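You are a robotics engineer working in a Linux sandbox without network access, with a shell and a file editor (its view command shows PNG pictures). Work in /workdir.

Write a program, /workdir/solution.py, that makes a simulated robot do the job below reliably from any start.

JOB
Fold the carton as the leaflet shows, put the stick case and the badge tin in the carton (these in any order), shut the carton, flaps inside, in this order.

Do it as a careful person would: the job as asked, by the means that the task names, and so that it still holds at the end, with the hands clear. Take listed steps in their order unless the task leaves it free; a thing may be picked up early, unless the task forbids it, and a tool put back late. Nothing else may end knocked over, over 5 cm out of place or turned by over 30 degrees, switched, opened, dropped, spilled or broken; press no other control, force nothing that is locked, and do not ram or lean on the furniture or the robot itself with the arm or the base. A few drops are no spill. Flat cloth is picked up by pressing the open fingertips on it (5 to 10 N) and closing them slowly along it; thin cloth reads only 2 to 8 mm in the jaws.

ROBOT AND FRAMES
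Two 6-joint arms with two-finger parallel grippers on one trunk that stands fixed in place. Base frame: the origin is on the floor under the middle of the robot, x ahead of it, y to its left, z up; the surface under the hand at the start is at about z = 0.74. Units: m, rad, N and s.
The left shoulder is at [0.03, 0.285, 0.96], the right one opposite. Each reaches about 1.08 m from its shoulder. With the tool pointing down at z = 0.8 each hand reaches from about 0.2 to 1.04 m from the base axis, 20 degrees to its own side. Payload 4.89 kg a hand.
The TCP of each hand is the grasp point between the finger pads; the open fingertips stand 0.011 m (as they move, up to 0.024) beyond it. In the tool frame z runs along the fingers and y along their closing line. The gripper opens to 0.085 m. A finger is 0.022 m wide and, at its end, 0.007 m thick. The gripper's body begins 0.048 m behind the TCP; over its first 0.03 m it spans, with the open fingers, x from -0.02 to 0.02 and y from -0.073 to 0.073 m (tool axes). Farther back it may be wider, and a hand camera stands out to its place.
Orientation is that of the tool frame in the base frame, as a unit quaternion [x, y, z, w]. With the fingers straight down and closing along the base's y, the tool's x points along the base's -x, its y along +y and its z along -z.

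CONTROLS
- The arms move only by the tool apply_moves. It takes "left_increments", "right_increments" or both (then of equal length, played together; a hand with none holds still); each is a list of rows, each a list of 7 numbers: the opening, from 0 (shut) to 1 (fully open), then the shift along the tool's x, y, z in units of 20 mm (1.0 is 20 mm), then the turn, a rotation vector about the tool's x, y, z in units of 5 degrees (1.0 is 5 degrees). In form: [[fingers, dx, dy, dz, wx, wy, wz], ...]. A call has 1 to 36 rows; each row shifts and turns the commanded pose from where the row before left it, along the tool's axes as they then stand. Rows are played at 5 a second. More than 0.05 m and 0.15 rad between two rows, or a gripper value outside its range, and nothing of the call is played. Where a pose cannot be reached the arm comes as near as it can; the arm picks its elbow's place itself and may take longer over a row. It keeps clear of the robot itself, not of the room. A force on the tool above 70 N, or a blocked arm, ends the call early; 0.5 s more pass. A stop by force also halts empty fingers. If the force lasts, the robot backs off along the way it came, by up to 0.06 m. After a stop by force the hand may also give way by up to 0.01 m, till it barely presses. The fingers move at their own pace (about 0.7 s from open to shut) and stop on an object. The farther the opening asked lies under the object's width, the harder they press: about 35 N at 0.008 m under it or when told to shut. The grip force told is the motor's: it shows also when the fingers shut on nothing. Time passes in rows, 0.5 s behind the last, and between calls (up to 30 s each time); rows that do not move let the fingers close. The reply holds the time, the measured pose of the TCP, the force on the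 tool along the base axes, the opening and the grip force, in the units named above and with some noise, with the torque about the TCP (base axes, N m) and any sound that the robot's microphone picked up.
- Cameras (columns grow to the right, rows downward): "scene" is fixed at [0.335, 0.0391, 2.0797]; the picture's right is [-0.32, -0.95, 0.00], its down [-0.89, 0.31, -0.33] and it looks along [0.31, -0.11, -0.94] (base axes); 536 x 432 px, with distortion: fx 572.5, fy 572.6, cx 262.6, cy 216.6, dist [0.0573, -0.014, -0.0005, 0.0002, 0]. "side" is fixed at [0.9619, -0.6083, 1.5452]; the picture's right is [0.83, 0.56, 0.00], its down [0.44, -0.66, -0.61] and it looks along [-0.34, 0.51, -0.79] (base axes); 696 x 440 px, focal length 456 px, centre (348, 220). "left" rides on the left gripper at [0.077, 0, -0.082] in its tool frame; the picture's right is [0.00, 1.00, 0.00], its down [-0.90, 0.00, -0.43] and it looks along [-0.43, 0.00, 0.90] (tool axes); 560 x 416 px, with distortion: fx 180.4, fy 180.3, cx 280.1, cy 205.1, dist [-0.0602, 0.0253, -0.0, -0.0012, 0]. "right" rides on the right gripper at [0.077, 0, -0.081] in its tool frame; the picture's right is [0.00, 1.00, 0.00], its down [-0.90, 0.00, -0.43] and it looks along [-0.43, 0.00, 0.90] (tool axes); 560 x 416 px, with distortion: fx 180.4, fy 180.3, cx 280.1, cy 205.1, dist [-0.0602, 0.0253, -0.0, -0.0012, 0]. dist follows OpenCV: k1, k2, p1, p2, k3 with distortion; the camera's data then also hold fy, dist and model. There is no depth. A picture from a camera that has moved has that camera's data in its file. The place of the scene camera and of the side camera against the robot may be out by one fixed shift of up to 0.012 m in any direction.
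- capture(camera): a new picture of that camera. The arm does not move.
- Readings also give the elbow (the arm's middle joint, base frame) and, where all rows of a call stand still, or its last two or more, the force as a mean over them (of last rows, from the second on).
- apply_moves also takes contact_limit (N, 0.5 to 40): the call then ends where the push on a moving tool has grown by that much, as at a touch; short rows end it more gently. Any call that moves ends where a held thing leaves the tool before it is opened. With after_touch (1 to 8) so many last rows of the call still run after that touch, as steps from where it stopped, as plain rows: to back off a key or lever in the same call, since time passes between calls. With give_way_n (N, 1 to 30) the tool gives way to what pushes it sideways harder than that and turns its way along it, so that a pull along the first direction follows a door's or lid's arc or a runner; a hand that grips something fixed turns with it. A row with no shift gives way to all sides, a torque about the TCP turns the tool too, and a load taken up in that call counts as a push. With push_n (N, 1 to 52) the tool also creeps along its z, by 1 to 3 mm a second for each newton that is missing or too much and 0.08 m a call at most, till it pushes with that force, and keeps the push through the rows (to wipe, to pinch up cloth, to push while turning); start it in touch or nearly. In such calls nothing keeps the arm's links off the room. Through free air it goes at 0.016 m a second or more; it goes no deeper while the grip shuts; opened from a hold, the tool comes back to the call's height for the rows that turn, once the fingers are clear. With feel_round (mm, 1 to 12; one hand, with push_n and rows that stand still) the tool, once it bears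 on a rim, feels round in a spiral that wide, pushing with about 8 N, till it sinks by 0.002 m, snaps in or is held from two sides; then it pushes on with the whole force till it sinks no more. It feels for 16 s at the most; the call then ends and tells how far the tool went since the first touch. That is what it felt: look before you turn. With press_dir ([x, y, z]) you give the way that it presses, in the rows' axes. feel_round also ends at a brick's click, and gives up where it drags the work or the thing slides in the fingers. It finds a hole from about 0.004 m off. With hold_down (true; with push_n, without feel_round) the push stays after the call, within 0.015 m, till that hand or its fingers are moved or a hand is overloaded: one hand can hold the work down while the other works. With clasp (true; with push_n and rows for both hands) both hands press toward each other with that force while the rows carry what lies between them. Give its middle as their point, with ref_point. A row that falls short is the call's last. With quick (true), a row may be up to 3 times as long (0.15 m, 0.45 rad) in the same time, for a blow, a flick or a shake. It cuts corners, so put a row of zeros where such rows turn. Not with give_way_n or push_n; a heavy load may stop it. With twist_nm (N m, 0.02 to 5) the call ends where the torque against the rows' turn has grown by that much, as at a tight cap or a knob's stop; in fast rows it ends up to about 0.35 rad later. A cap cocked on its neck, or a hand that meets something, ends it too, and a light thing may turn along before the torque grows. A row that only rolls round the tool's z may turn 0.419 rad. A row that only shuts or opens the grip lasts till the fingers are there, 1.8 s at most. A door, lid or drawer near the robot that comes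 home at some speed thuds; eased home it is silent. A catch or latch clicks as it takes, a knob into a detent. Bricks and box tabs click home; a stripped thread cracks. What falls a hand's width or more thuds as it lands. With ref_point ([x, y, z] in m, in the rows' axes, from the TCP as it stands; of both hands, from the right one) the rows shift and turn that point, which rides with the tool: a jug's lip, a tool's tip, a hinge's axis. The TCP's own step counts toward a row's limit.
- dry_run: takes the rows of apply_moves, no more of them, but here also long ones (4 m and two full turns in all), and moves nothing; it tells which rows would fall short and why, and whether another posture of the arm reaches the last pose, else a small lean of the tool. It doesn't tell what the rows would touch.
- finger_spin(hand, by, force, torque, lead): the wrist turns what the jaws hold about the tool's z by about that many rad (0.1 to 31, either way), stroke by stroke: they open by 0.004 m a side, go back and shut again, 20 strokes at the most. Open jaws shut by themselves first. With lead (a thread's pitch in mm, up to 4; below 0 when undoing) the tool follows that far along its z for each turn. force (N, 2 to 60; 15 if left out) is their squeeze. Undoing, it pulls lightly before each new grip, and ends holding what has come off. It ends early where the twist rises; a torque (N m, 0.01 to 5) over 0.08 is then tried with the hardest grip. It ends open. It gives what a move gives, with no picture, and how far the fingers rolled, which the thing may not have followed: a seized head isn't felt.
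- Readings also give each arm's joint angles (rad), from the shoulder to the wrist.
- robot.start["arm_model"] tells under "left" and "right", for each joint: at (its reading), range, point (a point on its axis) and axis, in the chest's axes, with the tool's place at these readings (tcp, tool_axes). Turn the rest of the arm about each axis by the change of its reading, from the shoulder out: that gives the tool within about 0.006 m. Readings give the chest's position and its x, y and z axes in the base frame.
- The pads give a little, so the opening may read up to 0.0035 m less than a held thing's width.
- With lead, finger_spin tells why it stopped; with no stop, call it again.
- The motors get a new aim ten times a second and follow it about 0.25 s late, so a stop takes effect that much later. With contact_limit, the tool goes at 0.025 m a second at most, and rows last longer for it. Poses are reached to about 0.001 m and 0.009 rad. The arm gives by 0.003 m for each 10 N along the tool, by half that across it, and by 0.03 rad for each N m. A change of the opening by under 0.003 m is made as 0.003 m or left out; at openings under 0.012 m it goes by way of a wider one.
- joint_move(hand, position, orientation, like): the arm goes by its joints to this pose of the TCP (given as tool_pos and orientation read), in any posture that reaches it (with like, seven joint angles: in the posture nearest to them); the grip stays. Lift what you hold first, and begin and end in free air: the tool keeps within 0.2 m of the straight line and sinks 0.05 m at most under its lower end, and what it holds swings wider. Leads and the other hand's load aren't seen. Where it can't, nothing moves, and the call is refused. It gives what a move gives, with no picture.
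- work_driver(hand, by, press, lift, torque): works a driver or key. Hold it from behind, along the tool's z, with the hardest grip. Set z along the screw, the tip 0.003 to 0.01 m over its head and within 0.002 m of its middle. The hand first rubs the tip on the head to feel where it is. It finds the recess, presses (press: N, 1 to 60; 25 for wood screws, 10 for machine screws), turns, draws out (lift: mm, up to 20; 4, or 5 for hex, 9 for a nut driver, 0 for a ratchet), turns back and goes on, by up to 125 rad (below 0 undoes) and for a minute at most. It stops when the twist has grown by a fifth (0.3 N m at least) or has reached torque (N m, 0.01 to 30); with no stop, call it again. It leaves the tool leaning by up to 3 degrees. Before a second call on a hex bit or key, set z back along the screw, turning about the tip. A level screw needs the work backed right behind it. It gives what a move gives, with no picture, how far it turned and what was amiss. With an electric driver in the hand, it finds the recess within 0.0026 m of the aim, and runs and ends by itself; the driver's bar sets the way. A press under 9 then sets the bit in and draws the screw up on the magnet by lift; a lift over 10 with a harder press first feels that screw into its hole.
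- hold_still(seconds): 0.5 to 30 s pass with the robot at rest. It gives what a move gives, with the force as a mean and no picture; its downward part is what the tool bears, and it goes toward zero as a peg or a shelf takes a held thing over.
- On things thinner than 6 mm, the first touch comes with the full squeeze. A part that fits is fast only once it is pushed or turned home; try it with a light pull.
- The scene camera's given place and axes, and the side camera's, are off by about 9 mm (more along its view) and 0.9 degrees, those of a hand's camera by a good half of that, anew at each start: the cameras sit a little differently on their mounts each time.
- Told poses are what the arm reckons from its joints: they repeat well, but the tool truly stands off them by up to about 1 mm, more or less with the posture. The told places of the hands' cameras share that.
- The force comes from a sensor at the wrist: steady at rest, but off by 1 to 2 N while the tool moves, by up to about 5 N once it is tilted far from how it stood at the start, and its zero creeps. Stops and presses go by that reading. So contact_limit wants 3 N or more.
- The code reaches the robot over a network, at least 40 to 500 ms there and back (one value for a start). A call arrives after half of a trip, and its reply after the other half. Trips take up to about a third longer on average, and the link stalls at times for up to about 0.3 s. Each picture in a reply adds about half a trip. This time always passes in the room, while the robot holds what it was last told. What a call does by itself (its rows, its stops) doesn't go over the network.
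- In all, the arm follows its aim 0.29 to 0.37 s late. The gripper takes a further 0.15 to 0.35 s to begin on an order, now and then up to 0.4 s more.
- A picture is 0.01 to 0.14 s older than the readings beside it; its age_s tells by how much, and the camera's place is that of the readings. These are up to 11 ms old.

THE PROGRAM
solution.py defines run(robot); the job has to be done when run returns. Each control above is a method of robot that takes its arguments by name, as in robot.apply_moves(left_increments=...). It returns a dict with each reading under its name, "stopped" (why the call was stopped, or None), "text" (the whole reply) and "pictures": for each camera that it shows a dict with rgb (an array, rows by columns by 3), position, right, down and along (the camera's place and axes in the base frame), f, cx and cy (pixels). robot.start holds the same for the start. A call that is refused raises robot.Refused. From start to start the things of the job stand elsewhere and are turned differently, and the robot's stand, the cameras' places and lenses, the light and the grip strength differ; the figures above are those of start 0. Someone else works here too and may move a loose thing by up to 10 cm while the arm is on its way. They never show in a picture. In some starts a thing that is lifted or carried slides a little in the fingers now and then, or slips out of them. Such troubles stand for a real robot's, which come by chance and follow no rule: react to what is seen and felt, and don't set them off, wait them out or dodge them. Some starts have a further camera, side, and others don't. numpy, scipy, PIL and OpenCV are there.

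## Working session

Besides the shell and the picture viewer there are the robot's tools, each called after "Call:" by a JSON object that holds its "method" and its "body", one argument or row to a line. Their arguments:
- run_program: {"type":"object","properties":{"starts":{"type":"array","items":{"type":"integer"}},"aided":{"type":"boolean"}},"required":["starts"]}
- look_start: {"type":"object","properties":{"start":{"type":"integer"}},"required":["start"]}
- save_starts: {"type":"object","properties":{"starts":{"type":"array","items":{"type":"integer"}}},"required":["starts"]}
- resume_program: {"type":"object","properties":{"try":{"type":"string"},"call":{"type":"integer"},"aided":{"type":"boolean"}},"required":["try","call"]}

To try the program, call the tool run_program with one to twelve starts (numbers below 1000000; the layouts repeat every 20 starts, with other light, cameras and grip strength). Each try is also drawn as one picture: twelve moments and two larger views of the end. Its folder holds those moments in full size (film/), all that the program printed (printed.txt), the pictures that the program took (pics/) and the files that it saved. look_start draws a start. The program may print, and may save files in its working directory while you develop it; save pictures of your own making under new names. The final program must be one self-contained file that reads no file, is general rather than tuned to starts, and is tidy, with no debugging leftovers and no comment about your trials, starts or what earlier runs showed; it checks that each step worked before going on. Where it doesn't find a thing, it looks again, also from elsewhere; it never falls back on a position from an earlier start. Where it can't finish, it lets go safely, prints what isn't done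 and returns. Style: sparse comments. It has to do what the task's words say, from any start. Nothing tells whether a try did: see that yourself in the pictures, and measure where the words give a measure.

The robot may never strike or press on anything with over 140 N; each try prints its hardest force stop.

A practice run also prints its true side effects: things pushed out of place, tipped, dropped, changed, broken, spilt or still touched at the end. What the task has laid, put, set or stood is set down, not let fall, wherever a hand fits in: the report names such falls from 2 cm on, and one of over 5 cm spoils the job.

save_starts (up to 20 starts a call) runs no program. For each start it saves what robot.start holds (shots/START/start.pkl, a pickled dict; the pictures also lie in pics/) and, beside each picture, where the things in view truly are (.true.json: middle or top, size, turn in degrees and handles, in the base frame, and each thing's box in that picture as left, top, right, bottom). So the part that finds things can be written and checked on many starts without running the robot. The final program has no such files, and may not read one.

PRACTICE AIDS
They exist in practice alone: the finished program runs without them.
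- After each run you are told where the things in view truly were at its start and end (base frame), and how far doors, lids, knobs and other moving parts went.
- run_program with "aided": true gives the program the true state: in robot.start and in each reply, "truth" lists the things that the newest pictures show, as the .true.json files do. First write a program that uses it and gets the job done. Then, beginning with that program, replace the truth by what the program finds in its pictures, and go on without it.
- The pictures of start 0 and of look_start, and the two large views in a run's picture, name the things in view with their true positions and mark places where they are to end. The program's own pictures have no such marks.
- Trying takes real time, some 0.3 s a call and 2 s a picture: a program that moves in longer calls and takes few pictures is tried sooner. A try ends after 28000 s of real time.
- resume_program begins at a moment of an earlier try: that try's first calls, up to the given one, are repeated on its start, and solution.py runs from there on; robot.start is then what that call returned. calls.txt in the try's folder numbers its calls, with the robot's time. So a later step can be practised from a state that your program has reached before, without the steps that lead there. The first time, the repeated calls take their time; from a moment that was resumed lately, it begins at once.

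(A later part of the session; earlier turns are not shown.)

```bash
cd /workdir && cat dev/vision.py
```

```text
TABLE = 740.0
CARD = 3.0


class Panel:
    """A panel of the blank: its outline and hinge as they lie flat (mm, carton frame)."""

    def __init__(self, parent, hinge, out, outline):
        self.parent, self.outline = parent, np.array(outline, float)
        self.hinge, self.out = np.array([*hinge, CARD / 2]), np.array([*out, 0.0])

    def covers(self, point, margin=0.0):
        return cv2.pointPolygonTest(self.outline.astype(np.float32), tuple(point), True) > -margin

    def edges(self):
        return zip(self.outline, np.roll(self.outline, -1, 0))


def cut_blank():
    def across(parent, hinge, half):
        return Panel(parent, (0, hinge), (0, np.sign(hinge)), half + [(-u, v) for u, v in half[::-1]])

    panels = {
        "base": across(None, 0, [(81.5, -76.5), (81.5, 76.5)]),
        "front": across("base", -76.5, [(81.5, -76.5), (81.5, -124.6)]),
        "top": across("front", -124.6, [(78.7, -124.6), (78.7, -131.4)]),
        "inner": across("top", -131.4, [(78.7, -131.4), (75.7, -177.9), (60, -177.9), (58, -180.7), (29, -180.7), (27, -177.9)]),
        "back": across("base", 76.5, [(81.5, 76.5), (81.5, 124.6)]),
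        "lid": across("back", 124.6, [(77, 124.6), (77, 267.6)]),
        "flap": across("lid", 267.6, [(72.5, 267.6), (59.8, 307.1)]),
    }
    for s in (-1, 1):
        for name, parent, hinge, out, outline in (
            ("side", "base", (81.5, 0), (1, 0), [(81.5, -73.2), (129.8, -73.2), (129.8, 73.1), (81.5, 73.1)]),
            ("front ear", ("side", s), (105, -73.2), (0, -1), [(83.5, -73.2), (83.5, -132.8), (119, -132.8), (128, -113.5), (128, -73.2)]),
            ("back ear", ("side", s), (105, 73.1), (0, 1), [(83.5, 73.1), (83.5, 129.8), (118.5, 129.8), (128, 111), (128, 73.1)]),
            ("wing", "lid", (77, 196), (1, 0), [(77, 131.6), (88, 134.5), (104.5, 153.3), (116.4, 176), (116.4, 245.4), (77, 261.3)]),
        ):
            panels[name, s] = Panel(parent, np.multiply(hinge, (s, 1)), np.multiply(out, (s, 1)), np.multiply(outline, (s, 1)))
    for name, panel in panels.items():
        joined = [other for key, other in panels.items() if key == panel.parent or other.parent == name]
        panel.cuts = [(a, b) for a, b in panel.edges() if not any(other.covers((a + b) / 2, 0.2) for other in joined)]
    return panels


PANELS = cut_blank()


class Shape:
    """The carton with its creases at given angles; it tells where places of the flat blank are then."""

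    def __init__(self, angles):
        self.angles, self.poses = angles, {None: (np.eye(3), np.zeros(3))}
        for name, panel in PANELS.items():
            R, t = self.poses[panel.parent]
            Q = turn(np.cross(panel.out, UP), angles[name]) if angles.get(name) else np.eye(3)
            self.poses[name] = R @ Q, t + R @ (panel.hinge - Q @ panel.hinge)

    def place(self, name, flat, z):
        R, t = self.poses[name]
        return np.column_stack([flat, np.broadcast_to(z, len(flat))]) @ R.T + t

    def face(self, name, eye):
        """The height, in the flat blank, of the face that is turned to `eye`."""
        R, t = self.poses[name]
        return CARD * ((eye - t) @ R[:, 2] > CARD / 2)

    def lies_flat(self, name):
        return self.poses[name][0][2, 2] > 0.9999


def sample(image, pixels):
    flat = pixels.reshape(1, -1, 2).astype(np.float32)
    parts = [cv2.remap(image, flat[:, k:k + 30000], None, cv2.INTER_LINEAR)[0] for k in range(0, flat.shape[1], 30000)]
    return np.concatenate(parts).reshape(pixels.shape[:-1] + image.shape[2:])


def hues(rgb):
    logs = np.log(rgb + 4)
    return logs[..., 1] - logs[..., 0], logs[..., 2] - logs[..., 1]


class Camera:
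    """What is learnt about a hand's camera: how it sits on its mount, and the table's colour in it."""

    def __init__(self):
        self.error, self.table = np.zeros(6), None


class View:
    """An undistorted picture whose colours are judged against the table's."""

    def __init__(self, picture, camera):
        self.camera = camera
        self.focal, self.centre = np.array([picture["f"], picture.get("fy", picture["f"])]), np.array([picture["cx"], picture["cy"]])
        self.position = np.array(picture["position"], float) * 1000
        self.axes = np.array([picture["right"], picture["down"], picture["along"]], float)
        K = np.vstack([np.column_stack([np.diag(self.focal), self.centre]), UP])
        rgb = cv2.undistort(np.asarray(picture["rgb"], np.float32), K, np.array(picture.get("dist", [0.0] * 5)))
        self.rgb = rgb = cv2.GaussianBlur(rgb, (0, 0), 0.6)
        green, blue = hues(rgb)
        if camera.table is None:
            bright = rgb.sum(2) > 0.4 * np.percentile(rgb.sum(2), 85)
            camera.table = np.median(rgb[bright & (green < np.percentile(green[bright], 20) + 0.1)], 0)
        self.green, self.blue = green - hues(camera.table)[0], blue - hues(camera.table)[1]
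        self.light = rgb.sum(2) / camera.table.sum()
        self.tint = rgb[..., 1] / camera.table[1] - rgb[..., 0] / camera.table[0]
        self.teal = ((self.green > 0.55) & (self.light > 0.12)).astype(np.float32)
        self.table = ((self.green < 0.2) & (self.light > 0.15)).astype(np.float32)

    def ahead(self, points, error=None):
        error = self.camera.error if error is None else error
        return ((points - self.position) @ self.axes.T - error[:3]) @ Rotation.from_rotvec(np.radians(error[3:])).as_matrix()

    def pixels(self, ahead):
        return ahead[..., :2] / np.maximum(ahead[..., 2:], 1e-3) * self.focal + self.centre

    def project(self, points, error=None):
        return self.pixels(self.ahead(points, error))

    def fill(self, image, ahead, value):
        near = 10.0
        if ahead[:, 2].min() < near:
            kept = []
            for a, b in zip(ahead, np.roll(ahead, -1, 0)):
                if a[2] >= near:
                    kept.append(a)
                if (a[2] >= near) != (b[2] >= near):
                    kept.append(a + (b - a) * (near - a[2]) / (b[2] - a[2]))
            ahead = np.array(kept)
        if len(ahead):
            cv2.fillPoly(image, [np.round(self.pixels(ahead) * 16).astype(np.int32)], value, shift=4)

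    def draw(self, frame, shape):
        """Where the carton's teal faces would show; its cut edges are brown."""
        image = np.zeros(self.teal.shape, np.float32)
        eye = frame.local(self.position)
        origin, *ends = self.ahead(frame.world(np.vstack([np.zeros(3), np.eye(3)])))
        axes = np.array(ends) - origin

        def distance(name):
            return np.inf if shape.lies_flat(name) else np.linalg.norm(shape.place(name, PANELS[name].outline, 0).mean(0) - eye)

        for name in sorted(PANELS, key=distance, reverse=True):
            self.fill(image, origin + shape.place(name, PANELS[name].outline, shape.face(name, eye)) @ axes, 1)
            if not shape.lies_flat(name):
                R, t = shape.poses[name]
                from_panel = ((eye - t) @ R)[:2]
                for a, b in PANELS[name].cuts:
                    normal = np.array([b[1] - a[1], a[0] - b[0]]) * PANELS[name].winding
                    if normal @ (from_panel - a) > 0:
                        self.fill(image, origin + shape.place(name, [a, b, b, a], [0, 0, CARD, CARD]) @ axes, 0)
        return image

    def outline(self, frame, shape, names, reach):
        """Places on these panels' rims that stand against the table, and where the picture has them."""
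        eye = frame.local(self.position)
        places, onward = [], []
        for name in names:
            flat, step = PANELS[name].rim
            places.append(shape.place(name, flat, shape.face(name, eye)))
            onward.append(shape.place(name, flat + step, shape.face(name, eye)))
        places = np.vstack(places)
        at = self.project(frame.world(places))
        along = self.project(frame.world(np.vstack(onward))) - at
        along /= np.linalg.norm(along, axis=1, keepdims=True) + 1e-9
        normal = along[:, ::-1] * (1, -1)
        drawn = self.draw(frame, shape)
        normal *= np.sign(sample(drawn, at - 2 * normal) - sample(drawn, at + 2 * normal))[:, None]
        sides = sample(drawn, at[:, None] + np.array([-4, -2, 2, 4, 6])[:, None] * normal[:, None]) > 0.5
        inside = np.all((at > 8) & (at < np.array(drawn.shape[::-1]) - 8), 1)
        keep = inside & np.all(sides == (1, 1, 0, 0, 0), 1)
        places, at, along, normal = places[keep], at[keep], along[keep], normal[keep]
        if not len(at):
            return places, normal, at, 0
        steps = np.arange(-reach - 3, reach + 3.1, 0.5)
        line = at[:, None] + steps[:, None] * normal[:, None]
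        tint = sum(sample(self.tint, line + k * along[:, None]) for k in (-1, 0, 1)) / 3
        drop = (tint[:, 4:-8] - tint[:, 8:-4])
        sound = (sample(self.teal, line)[:, :-12] > 0.9) & (sample(self.table, line)[:, 12:] > 0.9)
        best = np.argmax(drop * sound * np.exp(-(steps[6:-6] / reach) ** 2), 1).clip(1, drop.shape[1] - 2)
        rows = np.arange(len(at))
        before, peak, after = (drop[rows, best + k] for k in (-1, 0, 1))
        offset = steps[6:-6][best] + 0.25 * np.clip((after - before) / (2 * peak - before - after + 1e-9), -1, 1)
        found = sound[rows, best] & (peak > 0.02)
        seen = sample(self.teal + self.table, at - 3 * normal) + sample(self.teal + self.table, at + 3 * normal) > 1.8
        return places[found], normal[found], (at + offset[:, None] * normal)[found], seen.sum()


for _panel in PANELS.values():
    _panel.winding = np.sign(cv2.contourArea(_panel.outline.astype(np.float32), True))
    _rim = [(a + (b - a) * k, unit(b - a)) for a, b in _panel.edges() for n in [int(np.linalg.norm(b - a) / 3)] for k in (np.arange(n) + 0.5) / max(n, 1)]
    _panel.rim = np.array(_rim).transpose(1, 0, 2)


def fit(views, frame, shape, names, reaches=(10, 5, 3), calibrate=False):
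    """Move the frame till the panels' rims lie on the pictures' edges. Gives it, and the share of the rims that match."""
    cameras = list({id(view.camera): view.camera for view in views}.values()) * calibrate
    for reach in reaches:
        edges = [view.outline(frame, shape, names, reach) for view in views]
        if sum(len(edge[0]) for edge in edges) < 25:
            return frame, 0.0

        def misses(x):
            moved, errors = frame.moved(*x[:3]), dict(zip(cameras, x[3:].reshape(-1, 6)))
            parts = [np.sum((view.project(moved.world(places), errors.get(view.camera)) - pixels) * normal, 1)
                     for view, (places, normal, pixels, _) in zip(views, edges)]
            return np.concatenate(parts + [x[:3] * 0.02] + [e * (0.1, 0.1, 0.1, 0.5, 0.5, 0.5) for e in errors.values()])

        result = least_squares(misses, np.concatenate([np.zeros(3)] + [c.error for c in cameras]), loss="cauchy", f_scale=reach / 5)
        frame = frame.moved(*result.x[:3])
        for camera, error in zip(cameras, result.x[3:].reshape(-1, 6)):
            camera.error = error
    return frame, np.sum(np.abs(result.fun) < 1.5) / max(sum(edge[3] for edge in edges), 25)


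def search(views, frames, shape, span, turns):
    """The frame, among these and those round them, in which the carton covers the most teal and the least table."""
    grid = np.mgrid[-156:157:13, -208:335:13].reshape(2, -1).T.astype(float)
    card = np.vstack([shape.place(name, grid[[panel.covers(p) for p in grid]].reshape(-1, 2), CARD) for name, panel in PANELS.items()])
    ground = np.column_stack([grid, np.zeros(len(grid))])
    gap = np.linalg.norm(ground[:, None, :2] - card[None, :, :2], axis=2).min(1)
    ring = ground[(gap > 10) & (gap < 30)]
    places, weights = np.vstack([card, ring]), np.r_[np.ones(len(card)), -np.ones(len(ring))]
    images = [view.teal - view.table for view in views]

    def best(frame, span, step, turns):
        shifts = np.mgrid[-span:span + 1:step, -span:span + 1:step, 0:1].reshape(3, -1).T
        results = []
        for yaw in turns:
            points = frame.moved(0, 0, yaw).world(places) + shifts[:, None]
            score = sum(sample(image, view.project(points)) for view, image in zip(views, images)) @ weights
            results.append((score.max(), frame.moved(*shifts[score.argmax(), :2], yaw)))
        return max(results, key=lambda result: result[0])

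    rough = [best(frame, span, 20, range(-turns, turns + 1, 10))[1] for frame in frames]
    return max((best(frame, 20, 4, range(-8, 9, 2)) for frame in rough), key=lambda result: result[0])[1]


def measure(views, frame, angles, name, candidates):
    """The angle of one crease that fits the pictures best."""
    costs = np.zeros(len(candidates))
    for view in views:
        against = (0.7 - np.clip(view.green / 0.9, 0, 1)) * (view.light > 0.12)
        costs += [np.sum(view.draw(frame, Shape({**angles, name: a})) * against) for a in candidates]
    return candidates[np.argmin(costs)]


def table_edge(views, level):
    """How far ahead of the robot the table begins."""
    x, y = np.arange(250.0, 800, 2), np.arange(-400.0, 401, 10)
    ground = np.stack([*np.meshgrid(x, y), np.full((len(y), len(x)), level)], -1)
    starts = []
    for view in views:
        pixels = view.project(ground)
        top = sample((view.table + view.teal) * (view.light > 0.35), pixels) > 0.5
        shown = sample(np.ones_like(view.light), pixels) > 0.99
        run = cv2.erode(top.astype(np.uint8), np.ones((1, 15), np.uint8), anchor=(0, 0))
        starts += [x[k] for row, k in enumerate(run.argmax(1)) if run[row, k] and k > 3 and shown[row, k - 3]]
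    return np.median(starts) if len(starts) > 10 else None


class Item:
    def __init__(self, name, length, width, berth):
        self.name, self.length, self.width, self.berth = name, length, width, berth
        self.round = length == width
        self.radius = width / 2 if self.round else np.hypot(length, width) / 2
        self.at, self.yaw, self.mistaken = None, 0.0, []

    def colour(self, view):
        """How much each pixel looks like the pink tin or the orange case."""
        if self.round:
            return np.clip(view.blue / 0.2 - 0.5, 0, 1) * (view.green < 0.45) * (view.light > 0.5)
        around = cv2.medianBlur(np.clip(view.light * 80, 0, 255).astype(np.uint8), 61) / 80
        glare = np.clip(view.light / (around + 0.05) - 1, 0, 0.3) * (view.blue < 0.05)
        return np.clip(-view.blue / 0.25 + glare / 0.2 - 0.4, 0, 1) * (view.green < 0.3) * (view.light > 0.2)

    def match(self, view, centre, span, step, yaws):
        """The best score, place and turn of the item's outline within `span` of `centre`."""
        size = step * np.ceil((self.radius + 16) / step)
        a, b = np.mgrid[-size:size + 0.1:step, -size:size + 0.1:step]
        x, y = np.mgrid[-span[0] - size:span[0] + size + 0.1:step, -span[1] - size:span[1] + size + 0.1:step]
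        places = centre + np.stack([x, y, 0 * x], -1)
        pixels = view.project(places)
        colour = sample(self.colour(view).astype(np.float32), pixels)
        for place in self.mistaken:
            colour[np.linalg.norm(places - place, axis=2) < self.radius] = 0
        bare = sample(view.table + view.teal, pixels) * (1 - colour)
        results = []
        for yaw in [0] if self.round else yaws:
            along, across = np.abs(a * cos(yaw) + b * sin(yaw)), np.abs(b * cos(yaw) - a * sin(yaw))
            outside = np.hypot(a, b) - self.radius if self.round else np.maximum(along - self.length / 2, across - self.width / 2)
            body = np.clip(0.5 - outside / 6, 0, 1)
            ring = np.clip(0.5 + outside / 6, 0, 1) * (outside < 14)
            score = sum(cv2.matchTemplate(image, (mask / mask.sum()).astype(np.float32), cv2.TM_CCORR) for image, mask in ((colour, body), (bare, ring))) - 1
            k = np.unravel_index(score.argmax(), score.shape)
            results.append((score[k], places[k] + (size, size, 0), yaw))
        return max(results, key=lambda result: result[0])

    def find(self, views, centre, span, least=0.5):
        """Look for the item round `centre`; its place changes only if it is seen."""
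        results = []
        for view in views:
            _, at, yaw = self.match(view, np.array([*centre[:2], TABLE + 12]), span, 4, range(0, 180, 10))
            results.append(self.match(view, at, (8, 8), 1, yaw + np.arange(-8, 8.1, 1)))
        self.score, at, yaw = max(results, key=lambda result: result[0])
        if self.score > least:
            self.at, self.yaw = at, yaw
        return self.score > least
```

```bash
cd /workdir && cat dev/steps.py
```

```text
class Pair:
    """Two open fingers side by side at a panel's edge; each is placed by its distance from the edge and its height."""

    def __init__(self, path, edge, out, camera, gap, first, lean=0):
        self.path, self.hand, self.gap, self.half = path, path.hand, gap, gap / 2 + 3.5
        self.edge, self.out, self.along = (np.array([*v, 0.0]) for v in (edge, out, first))
        self.level = aim(camera, np.multiply(out, lean))
        self.sign = np.sign(self.level[:, 1] @ self.along)
        self.ref = np.array([-11 * np.sign(self.level[:, 0] @ self.out), 0, 0])

    def to(self, out1, z1, out2=None, z2=None, **how):
        if out2 is None:
            out2, z2 = out1, z1
        line = self.out * (out1 - out2) + UP * (z1 - z2)
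        y = self.sign * unit(line + self.along * np.sqrt(4 * self.half ** 2 - line @ line))
        x = unit(self.level[:, 0] - y * (y @ self.level[:, 0]))
        middle = self.edge + self.out * (out1 + out2) / 2 + UP * (z1 + z2) / 2
        self.path.to(middle, np.column_stack([x, y, np.cross(x, y)]), self.gap, self.ref, **how)
        return self

    def tip(self, finger):
        """Measured distance and height of the first finger (1), the second (-1) or their middle (0)."""
        place = self.ref + (0, finger * self.sign * self.half, tip_reach(self.gap))
        offset = self.path.frame.local(self.hand.at + self.hand.axes @ place) - self.edge
        return np.array([offset @ self.out, offset[2]])


class Folder:
    def __init__(self, robot):
        self.rig = Rig(robot)
        self.rig.read(robot.start)
        self.play = self.rig.play

    def choose_hands(self):
        names = ("right", "left")[::self.frame.mirror]
        self.front_hand, self.lid_hand = (self.rig.hands[n] for n in names)

    def path(self, hand):
        return Path(hand, self.frame)

    def outward(self, hand):
        return 1 if hand is self.lid_hand else -1

    def pin(self, hand, u, v, gap=85, lean=40, force=30, z=3, above=110, brace=(0, 0), camera=-1):
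        """Press the card down with the fingertips, the hand leaning to its own side."""
        s = self.outward(hand)
        R = aim((0, s * camera), (0, s * lean))
        low = corner(R, gap, -UP)
        path = self.path(hand)
        path.height(max(path.point()[2], above))
        path.to((u, v + s * 10, above), R, gap, low).to((u, v, z + 8), ref=low, speed=100)
        self.play(path.to((u, v, z + 2), ref=low, speed=25).wait(0.4))
        idle = hand.force
        self.play(path.to((u - force / 14, v, z - force / 2.3), ref=low, speed=25))
        self.play(path.by(((hand.force - idle) @ self.frame.axes + (*brace, 0)) * (1, 1, 0) / 2.8))

    def unpin(self, hand, above=110):
        self.play(self.path(hand).by((0, 0, 25), speed=50).height(above))

    def pry(self, hand, edge, out, camera, gap, first, lift=6, push=3, above=90):
        """Get a finger beside a flat panel's edge and below it: the other finger raises it by friction first."""
        pair = Pair(self.path(hand), edge, out, camera, gap, first)
        pair.path.height(max(pair.path.point()[2], above))
        self.play(pair.to(9, above).to(9, 6).to(9, -2.5, speed=20))
        pair.edge[2] = pair.tip(0)[1]
        self.play(pair.to(9, -0.5, 16, 0, speed=25).path.wait(0.4))
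        idle = hand.force
        pair.edge += pair.out * 2
        for _ in range(5):
            self.play(pair.to(-push, -0.5, 7 - push, 0, speed=20).path.wait(0.2))
            pressed = (hand.force - idle) @ self.frame.axes @ pair.out
            feel(self, hand, 'pry %.1f' % pressed)  #D
            if pressed > 8.5:
                break
            pair.edge -= pair.out * min((10.5 - pressed) / 2.8, 3)
        self.play(pair.to(-push, lift, 4, 0, speed=20))
        feel(self, hand, 'lift')  #D
        self.play(pair.to(-push, lift, -push, 0, speed=15).to(4, lift, -push, 0, speed=15).to(4, 8, -push - 1, 8, speed=15))
        feel(self, hand, 'lift2')  #D
        return pair

    def raise_panel(self, hand, hinge, out, length, camera, gap, first):
        pair = self.pry(hand, np.add(hinge, np.multiply(out, length)), out, camera, gap, first)
        for a, behind in ((30, 5), (40, 0), (50, 0)):
            x = length * (cos(a) - 1) - 3.5
            pair.to(x + behind, length * sin(a) - 6, x, length * sin(a) - 6, speed=30)
        for a in (65, 78, 90):
            pair.to(length * (cos(a) - 1), length - 12, speed=40)
        return pair

    def fold(self, hand, hinge, out, length, camera, gap, first, angle, seconds, flat=True):
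        r = length - 12
        if flat:
            pair = self.raise_panel(hand, hinge, out, length, camera, gap, first)
        else:
            pair = Pair(self.path(hand), np.add(hinge, np.multiply(out, length)), out, camera, gap, first)
            pair.path.height(max(pair.path.point()[2], 90))
            pair.to(-10, 90).to(-10, r - 5).to(-length, r, speed=40)
        for a in [*range(102, angle, 12), angle]:
            pair.to(r * cos(a) + 1.5 * sin(a) - length, 1.5 + r * sin(a) - 1.5 * cos(a), speed=35)
        self.play(pair)
        feel(self, hand, 'fold')  #D
        self.rig.hold(seconds)
        for a in [*range(angle - 15, 90, -15)]:
            pair.to(r * cos(a) - length + 2, 3 + r * sin(a), speed=50)
        return pair.to(22 - length, r, speed=50).path

    def sweep_ear(self, hand, side, end, angle=140, seconds=6, radius=38):
        """Swing an ear of a standing side inward; the finger leans away so that it pushes low."""
        path = self.path(hand)
        path.height(max(path.point()[2], 90))

        def to(a, z, **how):
            along = np.array([-side * sin(a), end * cos(a), 0])
            normal = np.array([side * cos(a), end * sin(a), 0])
            R = aim((-1, 0), normal[:2] * 12)
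            clear = 1.5 + (corners(0) @ R.T @ normal).max()
            path.to(np.array([side * 83, end * 73.2, z]) + along * radius + normal * clear, R, 0, **how)

        to(-35, 90)
        to(-35, 12, speed=100)
        for a in [*range(-15, angle, 15), angle]:
            to(a, np.interp(a, (0, 90), (12, 20)), speed=50)
        self.play(path)
        feel(self, hand, 'ear')  #D
        self.rig.hold(seconds)
        for a in range(angle - 20, 55, -20):
            to(a, 20, speed=80)
        self.play(path.height(90))

    def raise_front(self):
        pair = self.raise_panel(self.front_hand, (0, -76.5), (0, -1), 99.5, (0, -1), 30, (1, 0))
        self.play(pair.to(-112, 86, speed=30))
        feel(self, self.front_hand, 'front')  #D
        self.rig.hold(3)
        return pair.to(-40, 75, speed=60).path

    def roll_front(self, u=-45):
        """Roll the inner wall over the ears and keep it pinched against the front wall."""
        hand = self.front_hand
        path = self.path(hand)

        def inner_tip(v, z, lean, gap, **how):
            path.to((u, v, z), aim((-1, 0), (0, -lean)), gap, (0, gap / 2, 0), **how)

        inner_tip(-185, 95, 20, 50)
        inner_tip(-185, 45, 20, 50)
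        for a in (40, 55, 70, 85):
            inner_tip(-88 - 99 * cos(a), 99 * sin(a) - 16, 20, 50, speed=60)
        for a in (-60, -40, -20, 0):
            inner_tip(-76 + 36 * cos(a), 53 - 36 * sin(a), 20, 50, speed=35)
        self.play(path)
        for a in (0, 15, 30, 45, 60):
            v, lean = -69.7 + 34 * cos(a) + 1.5 * sin(a), 20 - a / 3
            inner_tip(v, 51.6 - 34 * sin(a) + 1.5 * cos(a), lean, (v + 78) / cos(lean), speed=15)
        self.play(path)
        feel(self, hand, 'rolled')  #D
        self.play(path.to((u, -68, 24), gap=20, rows=3).to((u, -73.1, 24), gap=6).wait(1))
        self.play(path.to(R=aim((-1, 0), (-20, 0)), ref=(0, 0, -12), spin=15))
        print('    pinch w %.1f grip %.0f' % (hand.width, self.rig.reply[hand.name + '_gripper_force']), hand.force)  #D
        self.play(path.by(hand.force @ self.frame.axes * (1, 1, 0) / 2.8))
        return hand.width < 12

    def press_tabs(self):
        """Press on the pinched double wall until its tabs click into their slots."""
        hand, holder = self.lid_hand, self.front_hand
        press = self.path(hand).to((45, -70, 90), aim((0, 1), (9, 6)), 0).height(58, speed=60)
        self.rig.heard.clear()
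        self.play(press.height(40, speed=20))
        while "click" not in self.rig.heard and hand.force[2] < 57 and press.point()[2] > 18:
            self.play(press.by((0, 0, -3), speed=20))
        print('    press', hand.force, self.rig.heard)  #D
        self.play(self.path(holder).to(gap=40).wait(1))
        self.play(press.height(58, speed=40))
        self.play(press.height(110), self.path(holder).wait(0.6).height(100))
        return "click" in self.rig.heard

    def raise_back(self, seconds=10):
        """Take the lid by its near wing and stand the back wall up."""
        hand = self.lid_hand
        path = self.path(hand)

        def grip(wall, lid, gap=0, back=0, **how):
            R = aim((0, -1), (0, 50 - lid))
            crease = np.array([-77.5, 76.5 + 48.1 * cos(wall), 1.5 + 48.1 * sin(wall)])
            path.to(crease + turn((1, 0, 0), lid) @ (0, 50, 18) - R[:, 2] * back, R, gap, **how)

        path.height(max(path.point()[2], 90))
        grip(0, 0, 36, 100)
        grip(0, 0, 36, speed=80)
        self.play(path.to(gap=0).wait(1))
        feel(self, hand, 'wing')  #D
        for a in range(6, 91, 6):
            grip(a, min(a, 78), speed=40, spin=25)
        self.play(path)
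        feel(self, hand, 'lifted')  #D
        self.rig.hold(seconds)
        for a in range(84, 53, -6):
            grip(a, min(a, 78), speed=40, spin=25)
        path.to(gap=36).wait(1)
        grip(54, 54, 36, 100)
        self.play(path)

    def hold_tray(self, force=15):
        path = self.path(self.front_hand)
        path.height(max(path.point()[2], 100)).to((0, -82, 100), aim((0, -1), (0, -20)), 85).to((0, -82, 58), speed=80)
        self.play(path.to((0, -82, 49.5 - force / 2.3), speed=20))
        feel(self, self.front_hand, 'hold')  #D

    def push_back(self, gap=45):
        path = self.path(self.lid_hand)
        low = (0, gap / 2, 0)
        path.height(max(path.point()[2], 200)).to((0, 300, 200), aim((-1, 0), (0, 30)), gap)
        R = aim((-1, 0), (0, 62))
        path.to((0, 290, 50), R, ref=low).to((0, 230, 22), ref=low, speed=80).to((0, 160, 28), ref=low, speed=50)
        self.play(path)
        for v in (130, 115, 103, 90, 78):
            self.play(path.to((0, v, 28), ref=low, speed=25))
            feel(self, self.lid_hand, v)  #D

    def span(self, lid, wall=76.5, gap=85, z=38, **how):
        """One finger on the back wall, the other on the lid, which stands `lid` degrees open."""
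        path = self.path(self.lid_hand)
        lean = lid + np.degrees(np.arcsin((1.5 - 1.5 * sin(lid) + (49.6 - z) * cos(lid)) / gap))
        start, first = path.gap, np.degrees(np.arccos(-path.R[2, 2]))
        begin = path.point((0, start / 2, 0))
        n = int(max(abs(gap - start) / 4, abs(lean - first) / 2)) + 1
        for k in np.arange(1, n + 1) / n:
            g = start + (gap - start) * k
            path.to(begin + ((0, wall, z) - begin) * k, aim((-1, 0), (0, first + (lean - first) * k)), g, (0, g / 2, 0))
        self.play(path)
        feel(self, self.lid_hand, lid)  #D

    def nudge(self, v, z, gap=50, speed=25):
        R = aim((0, -1), (0, -20))
        self.play(self.path(self.front_hand).to((0, v, z), R, gap, corner(R, gap, (0, 1, 0)), speed=speed))
        feel(self, self.front_hand, v)  #D
```

```bash
cd /workdir && cat dev/job.py; cat dev/aid.py; cat dev/y3.py dev/y4.py; cat dev/off.py
```

```text
FLAT = Shape({})


def grasp(camera):
    """The hand's turn for carrying; the lean lengthens its reach."""
    return aim(camera, 12 * unit(camera))


class Job(Folder):
    def __init__(self, robot):
        super().__init__(robot)
        self.case, self.tin = Item("stick case", 88, 40, -24), Item("badge tin", 51, 51, 38)
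        self.items = [self.case, self.tin]
        self.angles = {}
        self.cameras = {name: Camera() for name in self.rig.hands}
        for name, camera in self.cameras.items():
            View(robot.start["pictures"][name], camera)

    def snap(self, *hands):
        self.rig.hold(0.5)
        names = [hand.name for hand in hands] or self.cameras
        return [View(self.rig.robot.capture(camera=name)["pictures"][name], self.cameras[name]) for name in names]

    def overviews(self):
        """Pictures of the whole table, from one place after another."""
        for x, y, z in ((540, 230, 300), (470, 160, 300), (660, 380, 260), (640, 150, 300)):
            paths = [Path(hand, BASE) for hand in self.rig.hands.values()]
            for path in paths:
                path.height(max(path.point()[2], TABLE + 200)).to((x, path.hand.side * y, TABLE + z), aim((-1, 0)), 85)
            self.play(*paths)
            yield self.snap()

    def survey(self):
        for views in self.overviews():
            self.edge = table_edge(views, TABLE)
            self.frame = search(views, [Frame((680, 0, TABLE), 0, m) for m in (1, -1)], FLAT, 240, 70)
            self.frame, quality = fit(views, self.frame, FLAT, PANELS)
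            judge(self, 'survey q %.2f edge %s' % (quality, self.edge))  #D
            if quality > 0.4 and self.edge:
                break
        else:
            raise Failed("the blank is not to be seen")
        self.choose_hands()
        for item in self.items:
            self.seek(item, views)

    def seek(self, item, views=None):
        area = (self.edge + 240, 0), (240, 620)
        if not (views and item.find(views, *area) or any(item.find(views, *area) for views in self.overviews())):
            raise Failed("the %s is not to be seen" % item.name)
        judge_item(self, item, 'seek')  #D

    def watch(self, hand):
        path = Path(hand, Frame((self.edge + 165, *self.frame.origin[1:]), 0, self.frame.mirror))
        z = 200 if hand is self.lid_hand and self.angles.get("back") else 130
        return path.height(max(path.point()[2], z - 30)).to((-20, 50 + self.outward(hand) * 190, z), aim((-1, 0)), 85)

    def look(self, *hands):
        hands = hands or (self.front_hand, self.lid_hand)
        self.play(*map(self.watch, hands))
        views, shape = self.snap(*hands), Shape(self.angles)
        frame, quality = fit(views, self.frame, shape, PANELS)
        if quality < 0.5:
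            frame, quality = fit(views, search(views, [self.frame], shape, 140, 40), shape, PANELS)
        self.frame = frame
        judge(self, 'look q %.2f' % quality)  #D
        return views

    def hand_for(self, item):
        return self.lid_hand if (item.at[1] - self.frame.origin[1]) * self.frame.mirror > 100 else self.front_hand

    def pick(self, item):
        """Look at the item from close above and take it; gives the hand, or None."""
        hand = self.hand_for(item)
        path = Path(hand, BASE)
        camera = np.array([-1.0, 0]) if item.round else -np.sign(cos(item.yaw)) * np.array([cos(item.yaw), sin(item.yaw)])
        for _ in range(4):
            expected = item.at
            path.height(max(path.point()[2], TABLE + 100)).to((*item.at[:2], path.point()[2]), grasp(camera), 85)
            self.play(path.height(TABLE + 90))
            seen = item.find(self.snap(hand), item.at, (140, 140))
            judge_item(self, item, 'close')  #D
            if not seen:
                item.mistaken.append(item.at)
                self.seek(item)
                return None
            if not item.round:
                along = np.array([cos(item.yaw), sin(item.yaw)])
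                camera = along * np.sign(along @ camera)
            if np.linalg.norm(item.at - expected) < 25:
                break
        self.play(path.to((*item.at[:2], TABLE + 32), grasp(camera), item.width + 26, speed=100))
        if not self.play(path.height(TABLE + 10), contact_limit=8):
            self.play(path.grip(0))
            print('    grip w %.1f %.0f N' % (hand.width, self.rig.reply[hand.name + '_gripper_force']))  #D
            if abs(hand.width - item.width) < 5:
                return hand
        self.release(hand, item)
        return None

    def release(self, hand, item):
        self.play(self.path(hand).grip(item.width + 14).height(90, speed=100))

    def move(self, item, route, height, camera=(-1, 0)):
        """Carry the item along these places of the carton's frame, and set it down at the last."""
        for _ in range(6):
            hand = self.pick(item)
            if not hand:
                continue
            path = self.path(hand).height(height, speed=60)
            R = min((grasp(camera), grasp(np.negative(camera))), key=lambda R: R[0, 0] - R[:, 0] @ path.R[:, 0])
            for place in route(path.point()):
                path.to((*place, height), R, speed=120)
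            stopped = self.play(path.height(18, speed=60), carrying=True)
            if not stopped and abs(hand.width - item.width) < 5:
                self.play(path.height(0), carrying=True, contact_limit=4)
            held = not stopped and abs(hand.width - item.width) < 5
            item.at, item.yaw = np.array([*hand.at[:2], TABLE + 12]), np.degrees(np.arctan2(hand.axes[1, 0], hand.axes[0, 0]))
            self.release(hand, item)
            if held:
                return hand
        raise Failed("the %s cannot be carried" % item.name)

    def goal(self):
        mirror = self.frame.mirror
        x = self.edge + 165
        least = max(255 - np.sqrt(max(875 ** 2 - (x + 123) ** 2, 200 ** 2)), -110)
        return Frame((x, max(least, min(self.frame.origin[1] * mirror, -20)) * mirror, TABLE), 0, mirror)

    def in_the_way(self, at, radius):
        goal = self.goal()
        shift = goal.origin - self.frame.origin
        passing = [self.frame.moved(*shift[:2] * k, -self.frame.yaw * k).local(at) for k in np.linspace(0, 1, 6)]
        blank = any(panel.covers(place[:2], radius + 10) for panel in PANELS.values() for place in passing)
        u, v, _ = goal.local(at)
        return blank or (abs(u) < 175 + radius and -220 - radius < v < 345 + radius)

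    def clear(self):
        """Put the items aside that lie where the blank or the fingers will go."""
        for item, other in (self.items, self.items[::-1]):
            if self.in_the_way(item.at, item.radius):
                side = self.outward(self.hand_for(item)) * self.frame.mirror
                places = [np.array([self.edge + x, side * y, TABLE + 12]) for y in range(380, 540, 30) for x in (170, 260, 90)]
                free = [p for p in places if not self.in_the_way(p, item.radius + 15) and np.linalg.norm(p - other.at) > 140]
                place = self.frame.local((free or places[-1:])[0])[:2]
                hand = self.move(item, lambda start: [place], 28, self.frame.axes[0, :2] * -1)
                self.play(self.watch(hand))

    def drag(self, goal):
        """Slide the blank toward `goal` with the fingertips of both hands on it; they slip a little."""
        def handy(hand, v):
            point = self.frame.world((0, v, 0))
            return 40 < point[0] - self.edge < 330 and hand.stretch(point) < 865

        spots = {hand: next((v for v in places if handy(hand, v)), places[-1])
                 for hand, places in ((self.front_hand, range(-160, -39, 10)), (self.lid_hand, range(285, 124, -10)))}
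        self.play(*(self.path(hand).to((0, v, 50), aim((-1, 0)), 36).to((0, v, 8)).to((0, v, -2.5), speed=20) for hand, v in spots.items()))
        paths = [self.path(hand) for hand in spots]
        start, shift, yaw = self.frame, 1.1 * (goal.origin - self.frame.origin), 1.2 * (goal.yaw - self.frame.yaw)
        n = int(max(np.linalg.norm(shift) / 8, abs(yaw) / 1.8)) + 2
        for k in np.arange(1, n + 1) / n:
            for path in paths:
                path.frame = start.moved(*shift[:2] * k, yaw * k)
                path.to()
        self.play(*(path.wait(0.4).height(60) for path in paths))
        self.frame = goal

    def straighten(self):
        for _ in range(6):
            self.look()
            goal = self.goal()
            off = np.abs(goal.local(self.frame.origin))
            if off[0] < 8 and off[1] < 15 and abs(self.frame.yaw) < 3:
                return
            self.drag(goal)
        raise Failed("the blank does not slide")

    def calibrate(self):
        """Seeing the blank with the wrists turned three ways tells how the cameras sit."""
        views = []
        for toward in (1, 0, -1):
            camera = (abs(toward) - 1, toward)
            self.play(*(self.path(hand).to((0, 50 + self.outward(hand) * 160, 110), aim(camera), 85) for hand in (self.front_hand, self.lid_hand)))
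            views += self.snap()
        self.frame, quality = fit(views, self.frame, FLAT, PANELS, (10, 5, 3, 3), calibrate=True)
        judge(self, 'calibrated q %.2f' % quality)  #D

    def fold_sides(self):
        F, L = self.front_hand, self.lid_hand
        for s in (-1, 1):
            self.pin(F, -s * 12, -52, gap=36, force=45, brace=(s * 3, 0))
            self.look(L)
            self.play(self.fold(L, (s * 81.5, 30), (s, 0), 48.3, (-1, 0), 36, (0, 1), 153, 10).height(90))
            self.angles["side", s] = 86
            self.look(L)

    def fold_ears(self):
        F, L = self.front_hand, self.lid_hand
        for s in (-1, 1):
            self.sweep_ear(L, s, 1)
            self.angles["back ear", s] = 80
        self.look(L)
        self.unpin(F)
        self.look()
        self.pin(L, 0, 30, gap=36, lean=28, force=45, camera=1)
        self.look(F)
        for s in (-1, 1):
            self.sweep_ear(F, s, -1)
            self.angles["front ear", s] = 80
        self.look(F)

    def fold_front(self):
        F, L = self.front_hand, self.lid_hand
        self.play(self.raise_front().height(95))
        self.angles["front"] = 50
        self.look(F)
        self.roll_front()
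        self.unpin(L)
        self.press_tabs()
        self.angles.update({"front": 90, "top": 90, "inner": 90, **{(name, s): 90 for name in ("side", "front ear") for s in (-1, 1)}})
        self.look()

    def fold_lid(self):
        F, L = self.front_hand, self.lid_hand
        self.pin(F, 0, 142, gap=36, lean=25, force=45, camera=1)
        self.play(self.fold(L, (0, 267.6), (0, 1), 39.5, (0, 1), 50, (1, 0), 103, 2).height(90))
        self.angles["flap"] = 54
        for s in (-1, 1):
            self.pin(F, -s * 25, 142, gap=36, lean=25, force=45, camera=1)
            self.play(self.fold(L, (s * 77, 212), (s, 0), 39.4, (-1, 0), 36, (0, 1), 165, 6).height(90))
            self.angles["wing", s] = 90
            self.unpin(F)
            self.look()

    def fold_back(self):
        F, L = self.front_hand, self.lid_hand
        for item in self.items:
            if self.hand_for(item) is L:
                self.move(item, lambda start: [(140, max(start[1], 20)), (140, 20)], 28)
        self.look()
        self.pin(F, 25, 0, gap=36, lean=22, force=35, camera=1)
        self.raise_back()
        self.angles["back"] = 41
        self.unpin(F)
        self.look()

    def load(self):
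        for item in self.items:
            self.move(item, lambda start: [(item.berth, 0)], 70, (-1, 0) if item.round else (0, -1))
            views = self.look()
            item.find(views, item.at, (100, 100))  #D
            judge_item(self, item, 'loaded')  #D

    def shut(self):
        F, L = self.front_hand, self.lid_hand
        self.hold_tray()
        self.push_back()
        self.span(30, gap=45, z=28)
        self.span(28, z=28)
        self.play(self.path(F).by((0, 0, 10), speed=20).by((0, -35, 0), speed=40))
        peek(self, 'free', ('scene',), False)  #D
        self.nudge(-110, 90)
        self.span(20, z=28)
        for v, z in ((-86, 85), (-74, 76), (-67, 68), (-63, 60)):
            self.nudge(v, z)
        peek(self, 'nudged', ('scene',), False)  #D
        self.span(14, z=28)
        self.span(10, z=28)
        self.nudge(-110, 70)
        for lid in (5, 0, -4):
            self.span(lid, z=28)
        self.play(self.path(L).by((0, 5, 0), speed=10).by((0, 0, 10), speed=10).height(200))
        self.angles.update(back=90, lid=90, flap=90)
        self.look()


np.set_printoptions(precision=1, suppress=True, linewidth=200)
PIV = {'carton left side': (-81.5, 0), 'carton right side': (81.5, 0), 'carton front wall': (0, -76.5), 'carton back wall': (0, 76.5)}
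LIDPIV = {'carton lid': (0, 124.6), 'carton lid flap': (0, 267.6), 'carton left lid wing': (-77, 196.3), 'carton right lid wing': (77, 196.3)}
SHORT = {'left side': 'sl', 'right side': 'sr', 'left front ear': 'efl', 'right front ear': 'efr', 'left back ear': 'ebl', 'right back ear': 'ebr', 'front wall': 'fw', 'wall top': 'top', 'inner wall': 'in', 'back wall': 'bw', 'lid': 'lid', 'lid flap': 'flap', 'left lid wing': 'wl', 'right lid wing': 'wr'}
def truth(job, cams=('scene',)):
    T = {}
    for c in cams:
        for t in job.rig.robot.capture(camera=c).get('truth') or []: T[t['name']] = t
    return T
def true_frame(T):
    a = [(0, 0)]; b = [T['carton']['centre'][:2]]
    flat = all(abs(T.get(n, {}).get('now', 0)) < 2 for n in ('carton back wall', 'carton lid')) and all(T[n]['centre'][2] < 0.745 for n in ('carton lid',) if n in T)
    for n, q in {**PIV, **(LIDPIV if flat else {})}.items():
        if n in T: a.append(q); b.append(T[n]['pivot'][:2])
    a = np.array(a, float); b = np.array(b) * 1000; y0 = T['carton']['yaw']
    def f(x): return np.r_[(a @ turn(UP, x[2])[:2, :2].T + x[:2] - b).ravel(), (x[2] - y0)]
    x = least_squares(f, [*b[0], y0]).x
    if abs(y0) > 90: return Frame((x[0], x[1], 740), (x[2] % 360) - 180, -1)
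    return Frame((x[0], x[1], 740), x[2], 1)
def peek(job, tag='', cams=('scene', 'side'), set=True):
    T = truth(job, cams)
    last = job.__dict__.setdefault('last', {})
    new = {n: T[n]['now'] for n in ['carton ' + k for k in SHORT] if n in T and abs(T[n]['now'] - last.get(n, 0)) > 1.2}
    last.update(new)
    ang = ' '.join('%s=%.0f' % (SHORT[n[7:]], a) for n, a in new.items())
    if 'carton' in T:
        f = true_frame(T); job.true = f
        if set: job.frame = f
        print('[%s] t=%.0f' % (tag, job.rig.reply['clock']), ang, '| at', f.origin[:2], round(f.yaw, 1), 'tilt', T['carton']['tilt'])
    else: print('[%s] no carton' % tag, ang)
    return T
FEEL=False
def feel(job, hand, tag=''):
    if not FEEL: return
    o = [h for h in job.rig.hands.values() if h is not hand][0]
    print('   ', tag, hand.name[0], 'F', hand.force @ job.frame.axes, 'err', (hand.at - hand.p) @ job.frame.axes, 'w %.1f' % hand.width, 'other %.0f' % o.force[2])
def capsules(gap):
    t = tip_reach(gap); h = gap / 2; f = gap / 85
    knee = (57 + 11 * f, -62 - 26 * f); C = []
    for s in (-1, 1):
        for x in (-6, 6):
            C += [((x, s * (h + 5), t - 5), (x, s * (h + 5), t - 40), 6), ((x, s * (h + 24), t - 52), (x, s * knee[0], knee[1]), 8), ((x, s * knee[0], knee[1]), (x, s * 30, -85), 8), ((x, s * (h + 6), t - 46), (x, s * (h + 24), t - 52), 8)]
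        for x in (-13, 13): C += [((x, s * (h + 6), t - 46), (x, s * 13, -72), 7)]
    C += [((0, -15, -72), (0, 15, -72), 26), ((0, 0, -110), (0, 0, -270), 41), ((-44, 0, -95), (-44, 0, -110), 23), ((85, 0, -98), (85, 0, -98), 22), ((35, 0, -122), (75, 0, -103), 10)]
    return C
def cloud(gap):
    P = []
    for a, b, r in capsules(gap):
        a, b = np.array(a, float), np.array(b, float); n = int(np.linalg.norm(b - a) / max(r * 0.7, 5)) + 2
        P += [(*(a + (b - a) * k), r) for k in np.linspace(0, 1, n)]
    return np.array(P)
import functools
cloud = functools.lru_cache(None)(cloud)
def body(p, R, gap):
    c = cloud(round(gap / 5) * 5); return c[:, :3] @ R.T + p, c[:, 3]
def clearance(a, b):
    (A, ra), (B, rb) = body(*a), body(*b)
    return (np.linalg.norm(A[:, None] - B[None], axis=2) - ra[:, None] - rb[None]).min()
_play = Rig.send
def checked(self, paths, carrying, o):
    n = max(len(p.rows) for p in paths); rows = {h: [(h.p, h.R, h.gap)] for h in self.hands.values()}
    for p in paths:
        if p.rows: rows[p.hand] = p.rows
    a, b = rows.values()
    d = [clearance(a[min(k, len(a) - 1)], b[min(k, len(b) - 1)]) for k in range(0, n)]
    if min(d) < 6:
        print('    CLEAR %.0f at row %d/%d' % (min(d), np.argmin(d), n))
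        if min(d) < -4: raise Failed('hands would collide')
    return _play(self, paths, carrying, o)
Rig.send = checked
_read = Rig.read
def heard(self, reply):
    _read(self, reply)
    extra = {k: v for k, v in reply.items() if not re.match('left|right|chest|stop|text|clock|pictures|arm_model|truth', k)}
    if extra: print('    HEARD', extra)
Rig.read = heard
import pickle
def delta(f, t): return np.r_[t.local(f.origin)[:2], (f.yaw - t.yaw) * t.mirror]
def seen(job):
    return job.rig.robot.seen
QUIET=False
def judge(job, tag):
    if QUIET: return
    T = seen(job)
    if 'carton' not in T: print('[%s] t=%.0f' % (tag, job.rig.reply['clock'])); return
    t = true_frame(T); last = job.__dict__.setdefault('last', {})
    new = {n: T[n]['now'] for n in ['carton ' + k for k in SHORT] if n in T and abs(T[n]['now'] - last.get(n, 0)) > 1.5}
    last.update(new)
    print('[%s] t=%.0f #%d err' % (tag, job.rig.reply['clock'], job.rig.robot.count), delta(job.frame, t), 'at', t.origin[:2].round(), round(t.yaw, 1), ' '.join('%s=%.0f' % (SHORT[n[7:]], a) for n, a in new.items()), 'MIRROR' * int(t.mirror != job.frame.mirror))
    if getattr(job, 'cheat', False): job.frame = t
def judge_item(job, item, tag):
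    t = seen(job).get(item.name)
    if t and item.at is not None: print('[%s %s] score %.2f err' % (item.name, tag, item.score), item.at - np.array(t['centre']) * 1000, '%.0f' % ((item.yaw - t['yaw'] + 90) % 180 - 90) * (not item.round))
    else: print('[%s %s] score %.2f' % (item.name, tag, item.score), item.at, t and t['centre'])
class Spy:
    """Keeps the truth of the latest pictures and saves each picture with it."""
    def __init__(self, robot):
        self.robot, self.seen, self.count, self.log, self.stale = robot, {}, 0, [], False
    def __getattr__(self, name):
        if name in ('apply_moves', 'hold_still'): self.stale = True
        return getattr(self.robot, name)
    def capture(self, camera):
        r = self.robot.capture(camera=camera)
        if self.stale: self.seen, self.stale = {}, False
        self.seen.update({t['name']: t for t in r.get('truth') or []})
        self.count += 1
        self.log.append(dict(camera=camera, picture={k: v for k, v in r['pictures'][camera].items() if k != 'rgb'}, truth=self.seen))
        pickle.dump(self.log, open('log.pkl', 'wb'))
        return r
def resumed(robot, **angles):
    robot.start.setdefault('pictures', {})
    spy = Spy(robot)
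    robot.start['pictures'] = {c: robot.capture(camera=c)['pictures'][c] for c in ('left', 'right')}
    if 'left_tool_pos' not in robot.start: robot.start.update({k: v for k, v in robot.hold_still(seconds=0.5).items() if k != 'pictures'})
    j = Job(spy); T = peek(j, 'resumed', ('scene', 'left', 'right')); j.choose_hands(); j.cheat = True; j.edge = j.frame.origin[0] - 165
    for h in j.rig.hands.values():
        if h.force[2] > 8: h.p = h.p - h.force / (2.8, 2.8, 2.3)
    for it in j.items:
        if it.name in T: it.at, it.yaw = np.array(T[it.name]['centre']) * 1000, T[it.name]['yaw']
    for n, key in {'front wall': 'front', 'wall top': 'top', 'inner wall': 'inner', 'back wall': 'back', 'lid': 'lid', 'lid flap': 'flap'}.items():
        j.angles[key] = round(T.get('carton ' + n, {}).get('now', 0))
    for s, w in ((-1, 'left'), (1, 'right')):
        for n, key in {'side': 'side', 'front ear': 'front ear', 'back ear': 'back ear', 'lid wing': 'wing'}.items():
            j.angles[key, s * j.frame.mirror] = round(T.get('carton %s %s' % (w, n), {}).get('now', 0))
    return j
def feel_and_peek():
    global feel, FEEL
    FEEL = True; plain = feel
    def feel(job, hand, tag=''):
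        plain(job, hand, tag); peek(job, '', ('scene', 'side', hand.name) if job.__dict__.get('has_side', True) else ('scene', hand.name), False)
def run(robot):
    j=Job(Spy(robot))
    j.survey(); j.clear(); j.straighten(); j.calibrate(); j.cheat=True
    for step in (j.fold_sides,j.fold_ears,j.fold_front,j.fold_lid,j.fold_back,j.load,j.shut):
        print('==',step.__name__); step()
def run(robot):
    global FEEL
    j=self=resumed(robot); feel_and_peek(); F,L=j.front_hand,j.lid_hand
    hand = self.front_hand
    path = self.path(hand)
    side = np.sign(aim((-1, 0))[1, 1])
    U=-45
    def inner_tip(v, z, lean, gap, **how):
        path.to((U, v, z), aim((-1, 0), (0, -lean)), gap, (0, side * gap / 2, 0), **how)
    inner_tip(-185, 95, 20, 50)
    inner_tip(-185, 45, 20, 50)
    for a in (40, 55, 70, 85):
        inner_tip(-88 - 99 * cos(a), 99 * sin(a) - 16, 20, 50, speed=60)
    for a in (-60, -40, -20, 0):
        inner_tip(-76 + 36 * cos(a), 53 - 36 * sin(a), 20, 50, speed=35)
    self.play(path); feel(j,hand,'level')
    for a in (0,15,30,45,60):
        r=34
        v, z = -69.7 + r * cos(a) + 1.5 * sin(a), 51.6 - r * sin(a) + 1.5 * cos(a)
        lean = 20 - 20 * a / 60
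        inner_tip(v, z, lean, (v + 78) / cos(lean), speed=15)
    self.play(path); feel(j,hand,a)
    self.play(path.to((U, -68, 24), gap=20, rows=3).to((U,-73.1,24),gap=0).wait(1)); feel(j,hand,'pinch %.0f'%j.rig.reply[hand.name+'_gripper_force'])
    self.play(path.to(R=aim((-1,0),(-20,0)),ref=(0,0,-14),spin=15)); feel(j,hand,'lean')
    j.unpin(L)
    p=j.path(L); R=aim((0,1),(8,4))
    j.play(p.to((45,-70,90),R,0).height(58,speed=60))
    for z in (50,45,40,35,30):
        j.play(p.height(z,speed=20)); feel(j,L,z)
    self.play(path.to(gap=40).wait(1)); feel(j,L,'open')
    j.play(p.height(100,speed=60),path.wait(1).height(100)); peek(j,'end')
import sys,pickle,glob,json,time; sys.path.insert(0,'/workdir/dev')
import vis
exec(open('/workdir/dev/motion.py').read()+open('/workdir/dev/vision.py').read())
src=open('/workdir/dev/aid.py').read(); exec(src[:src.index('def peek')])
def shot_truth(n):
    T={}
    for f in glob.glob(f'/workdir/shots/{n}/pics/*.true.json'):
        J=json.load(open(f)); T.update({t['name']:t for t in (J if isinstance(J,list) else J['things'])})
    return T
def delta(f,t): return np.r_[t.local(f.origin)[:2], (f.yaw-t.yaw)*t.mirror, f.mirror*t.mirror]
np.set_printoptions(precision=2,suppress=True,linewidth=200)
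def run_views(run):
    d=glob.glob(f'/workdir/runs/{run}')[0]; log=pickle.load(open(d+'/log.pkl','rb'))
    files=sorted(glob.glob(d+'/pics/*.png')); 
    n=int(d.split('start')[-1]); cams={c:Camera() for c in('left','right')}
    start=[f for f in files if f.split('/')[-1].startswith('000')]; files=[f for f in files if f not in start]
    for c in cams:
        s=[f for f in start if c in f.split('/')[-1]]
        View(vis.load(s[0]) if s else pickle.load(open(f'/workdir/shots/{n}/start.pkl','rb'))['pictures'][c],cams[c])
    assert len(files)==len(log),(len(files),len(log))
    V=[]
    for f,l in zip(files,log):
        if l['camera'] in cams:
            v=View(dict(l['picture'],rgb=cv2.imread(f)[:,:,::-1]),cams[l['camera']]); v.truth=l['truth']; v.name=l['camera']; v.file=f; V.append(v)
        else: V.append(None)
    return V,cams
def rect(v,f,ur=(-150,150),vr=(-200,330),res=0.5,z=3):
    U,W=np.meshgrid(np.arange(*ur,res),np.arange(vr[1],vr[0],-res))
    return sample(v.rgb,v.project(f.world(np.stack([U,W,U*0+z],-1)))).clip(0,255).astype(np.uint8)[:,:,::-1].copy()
```

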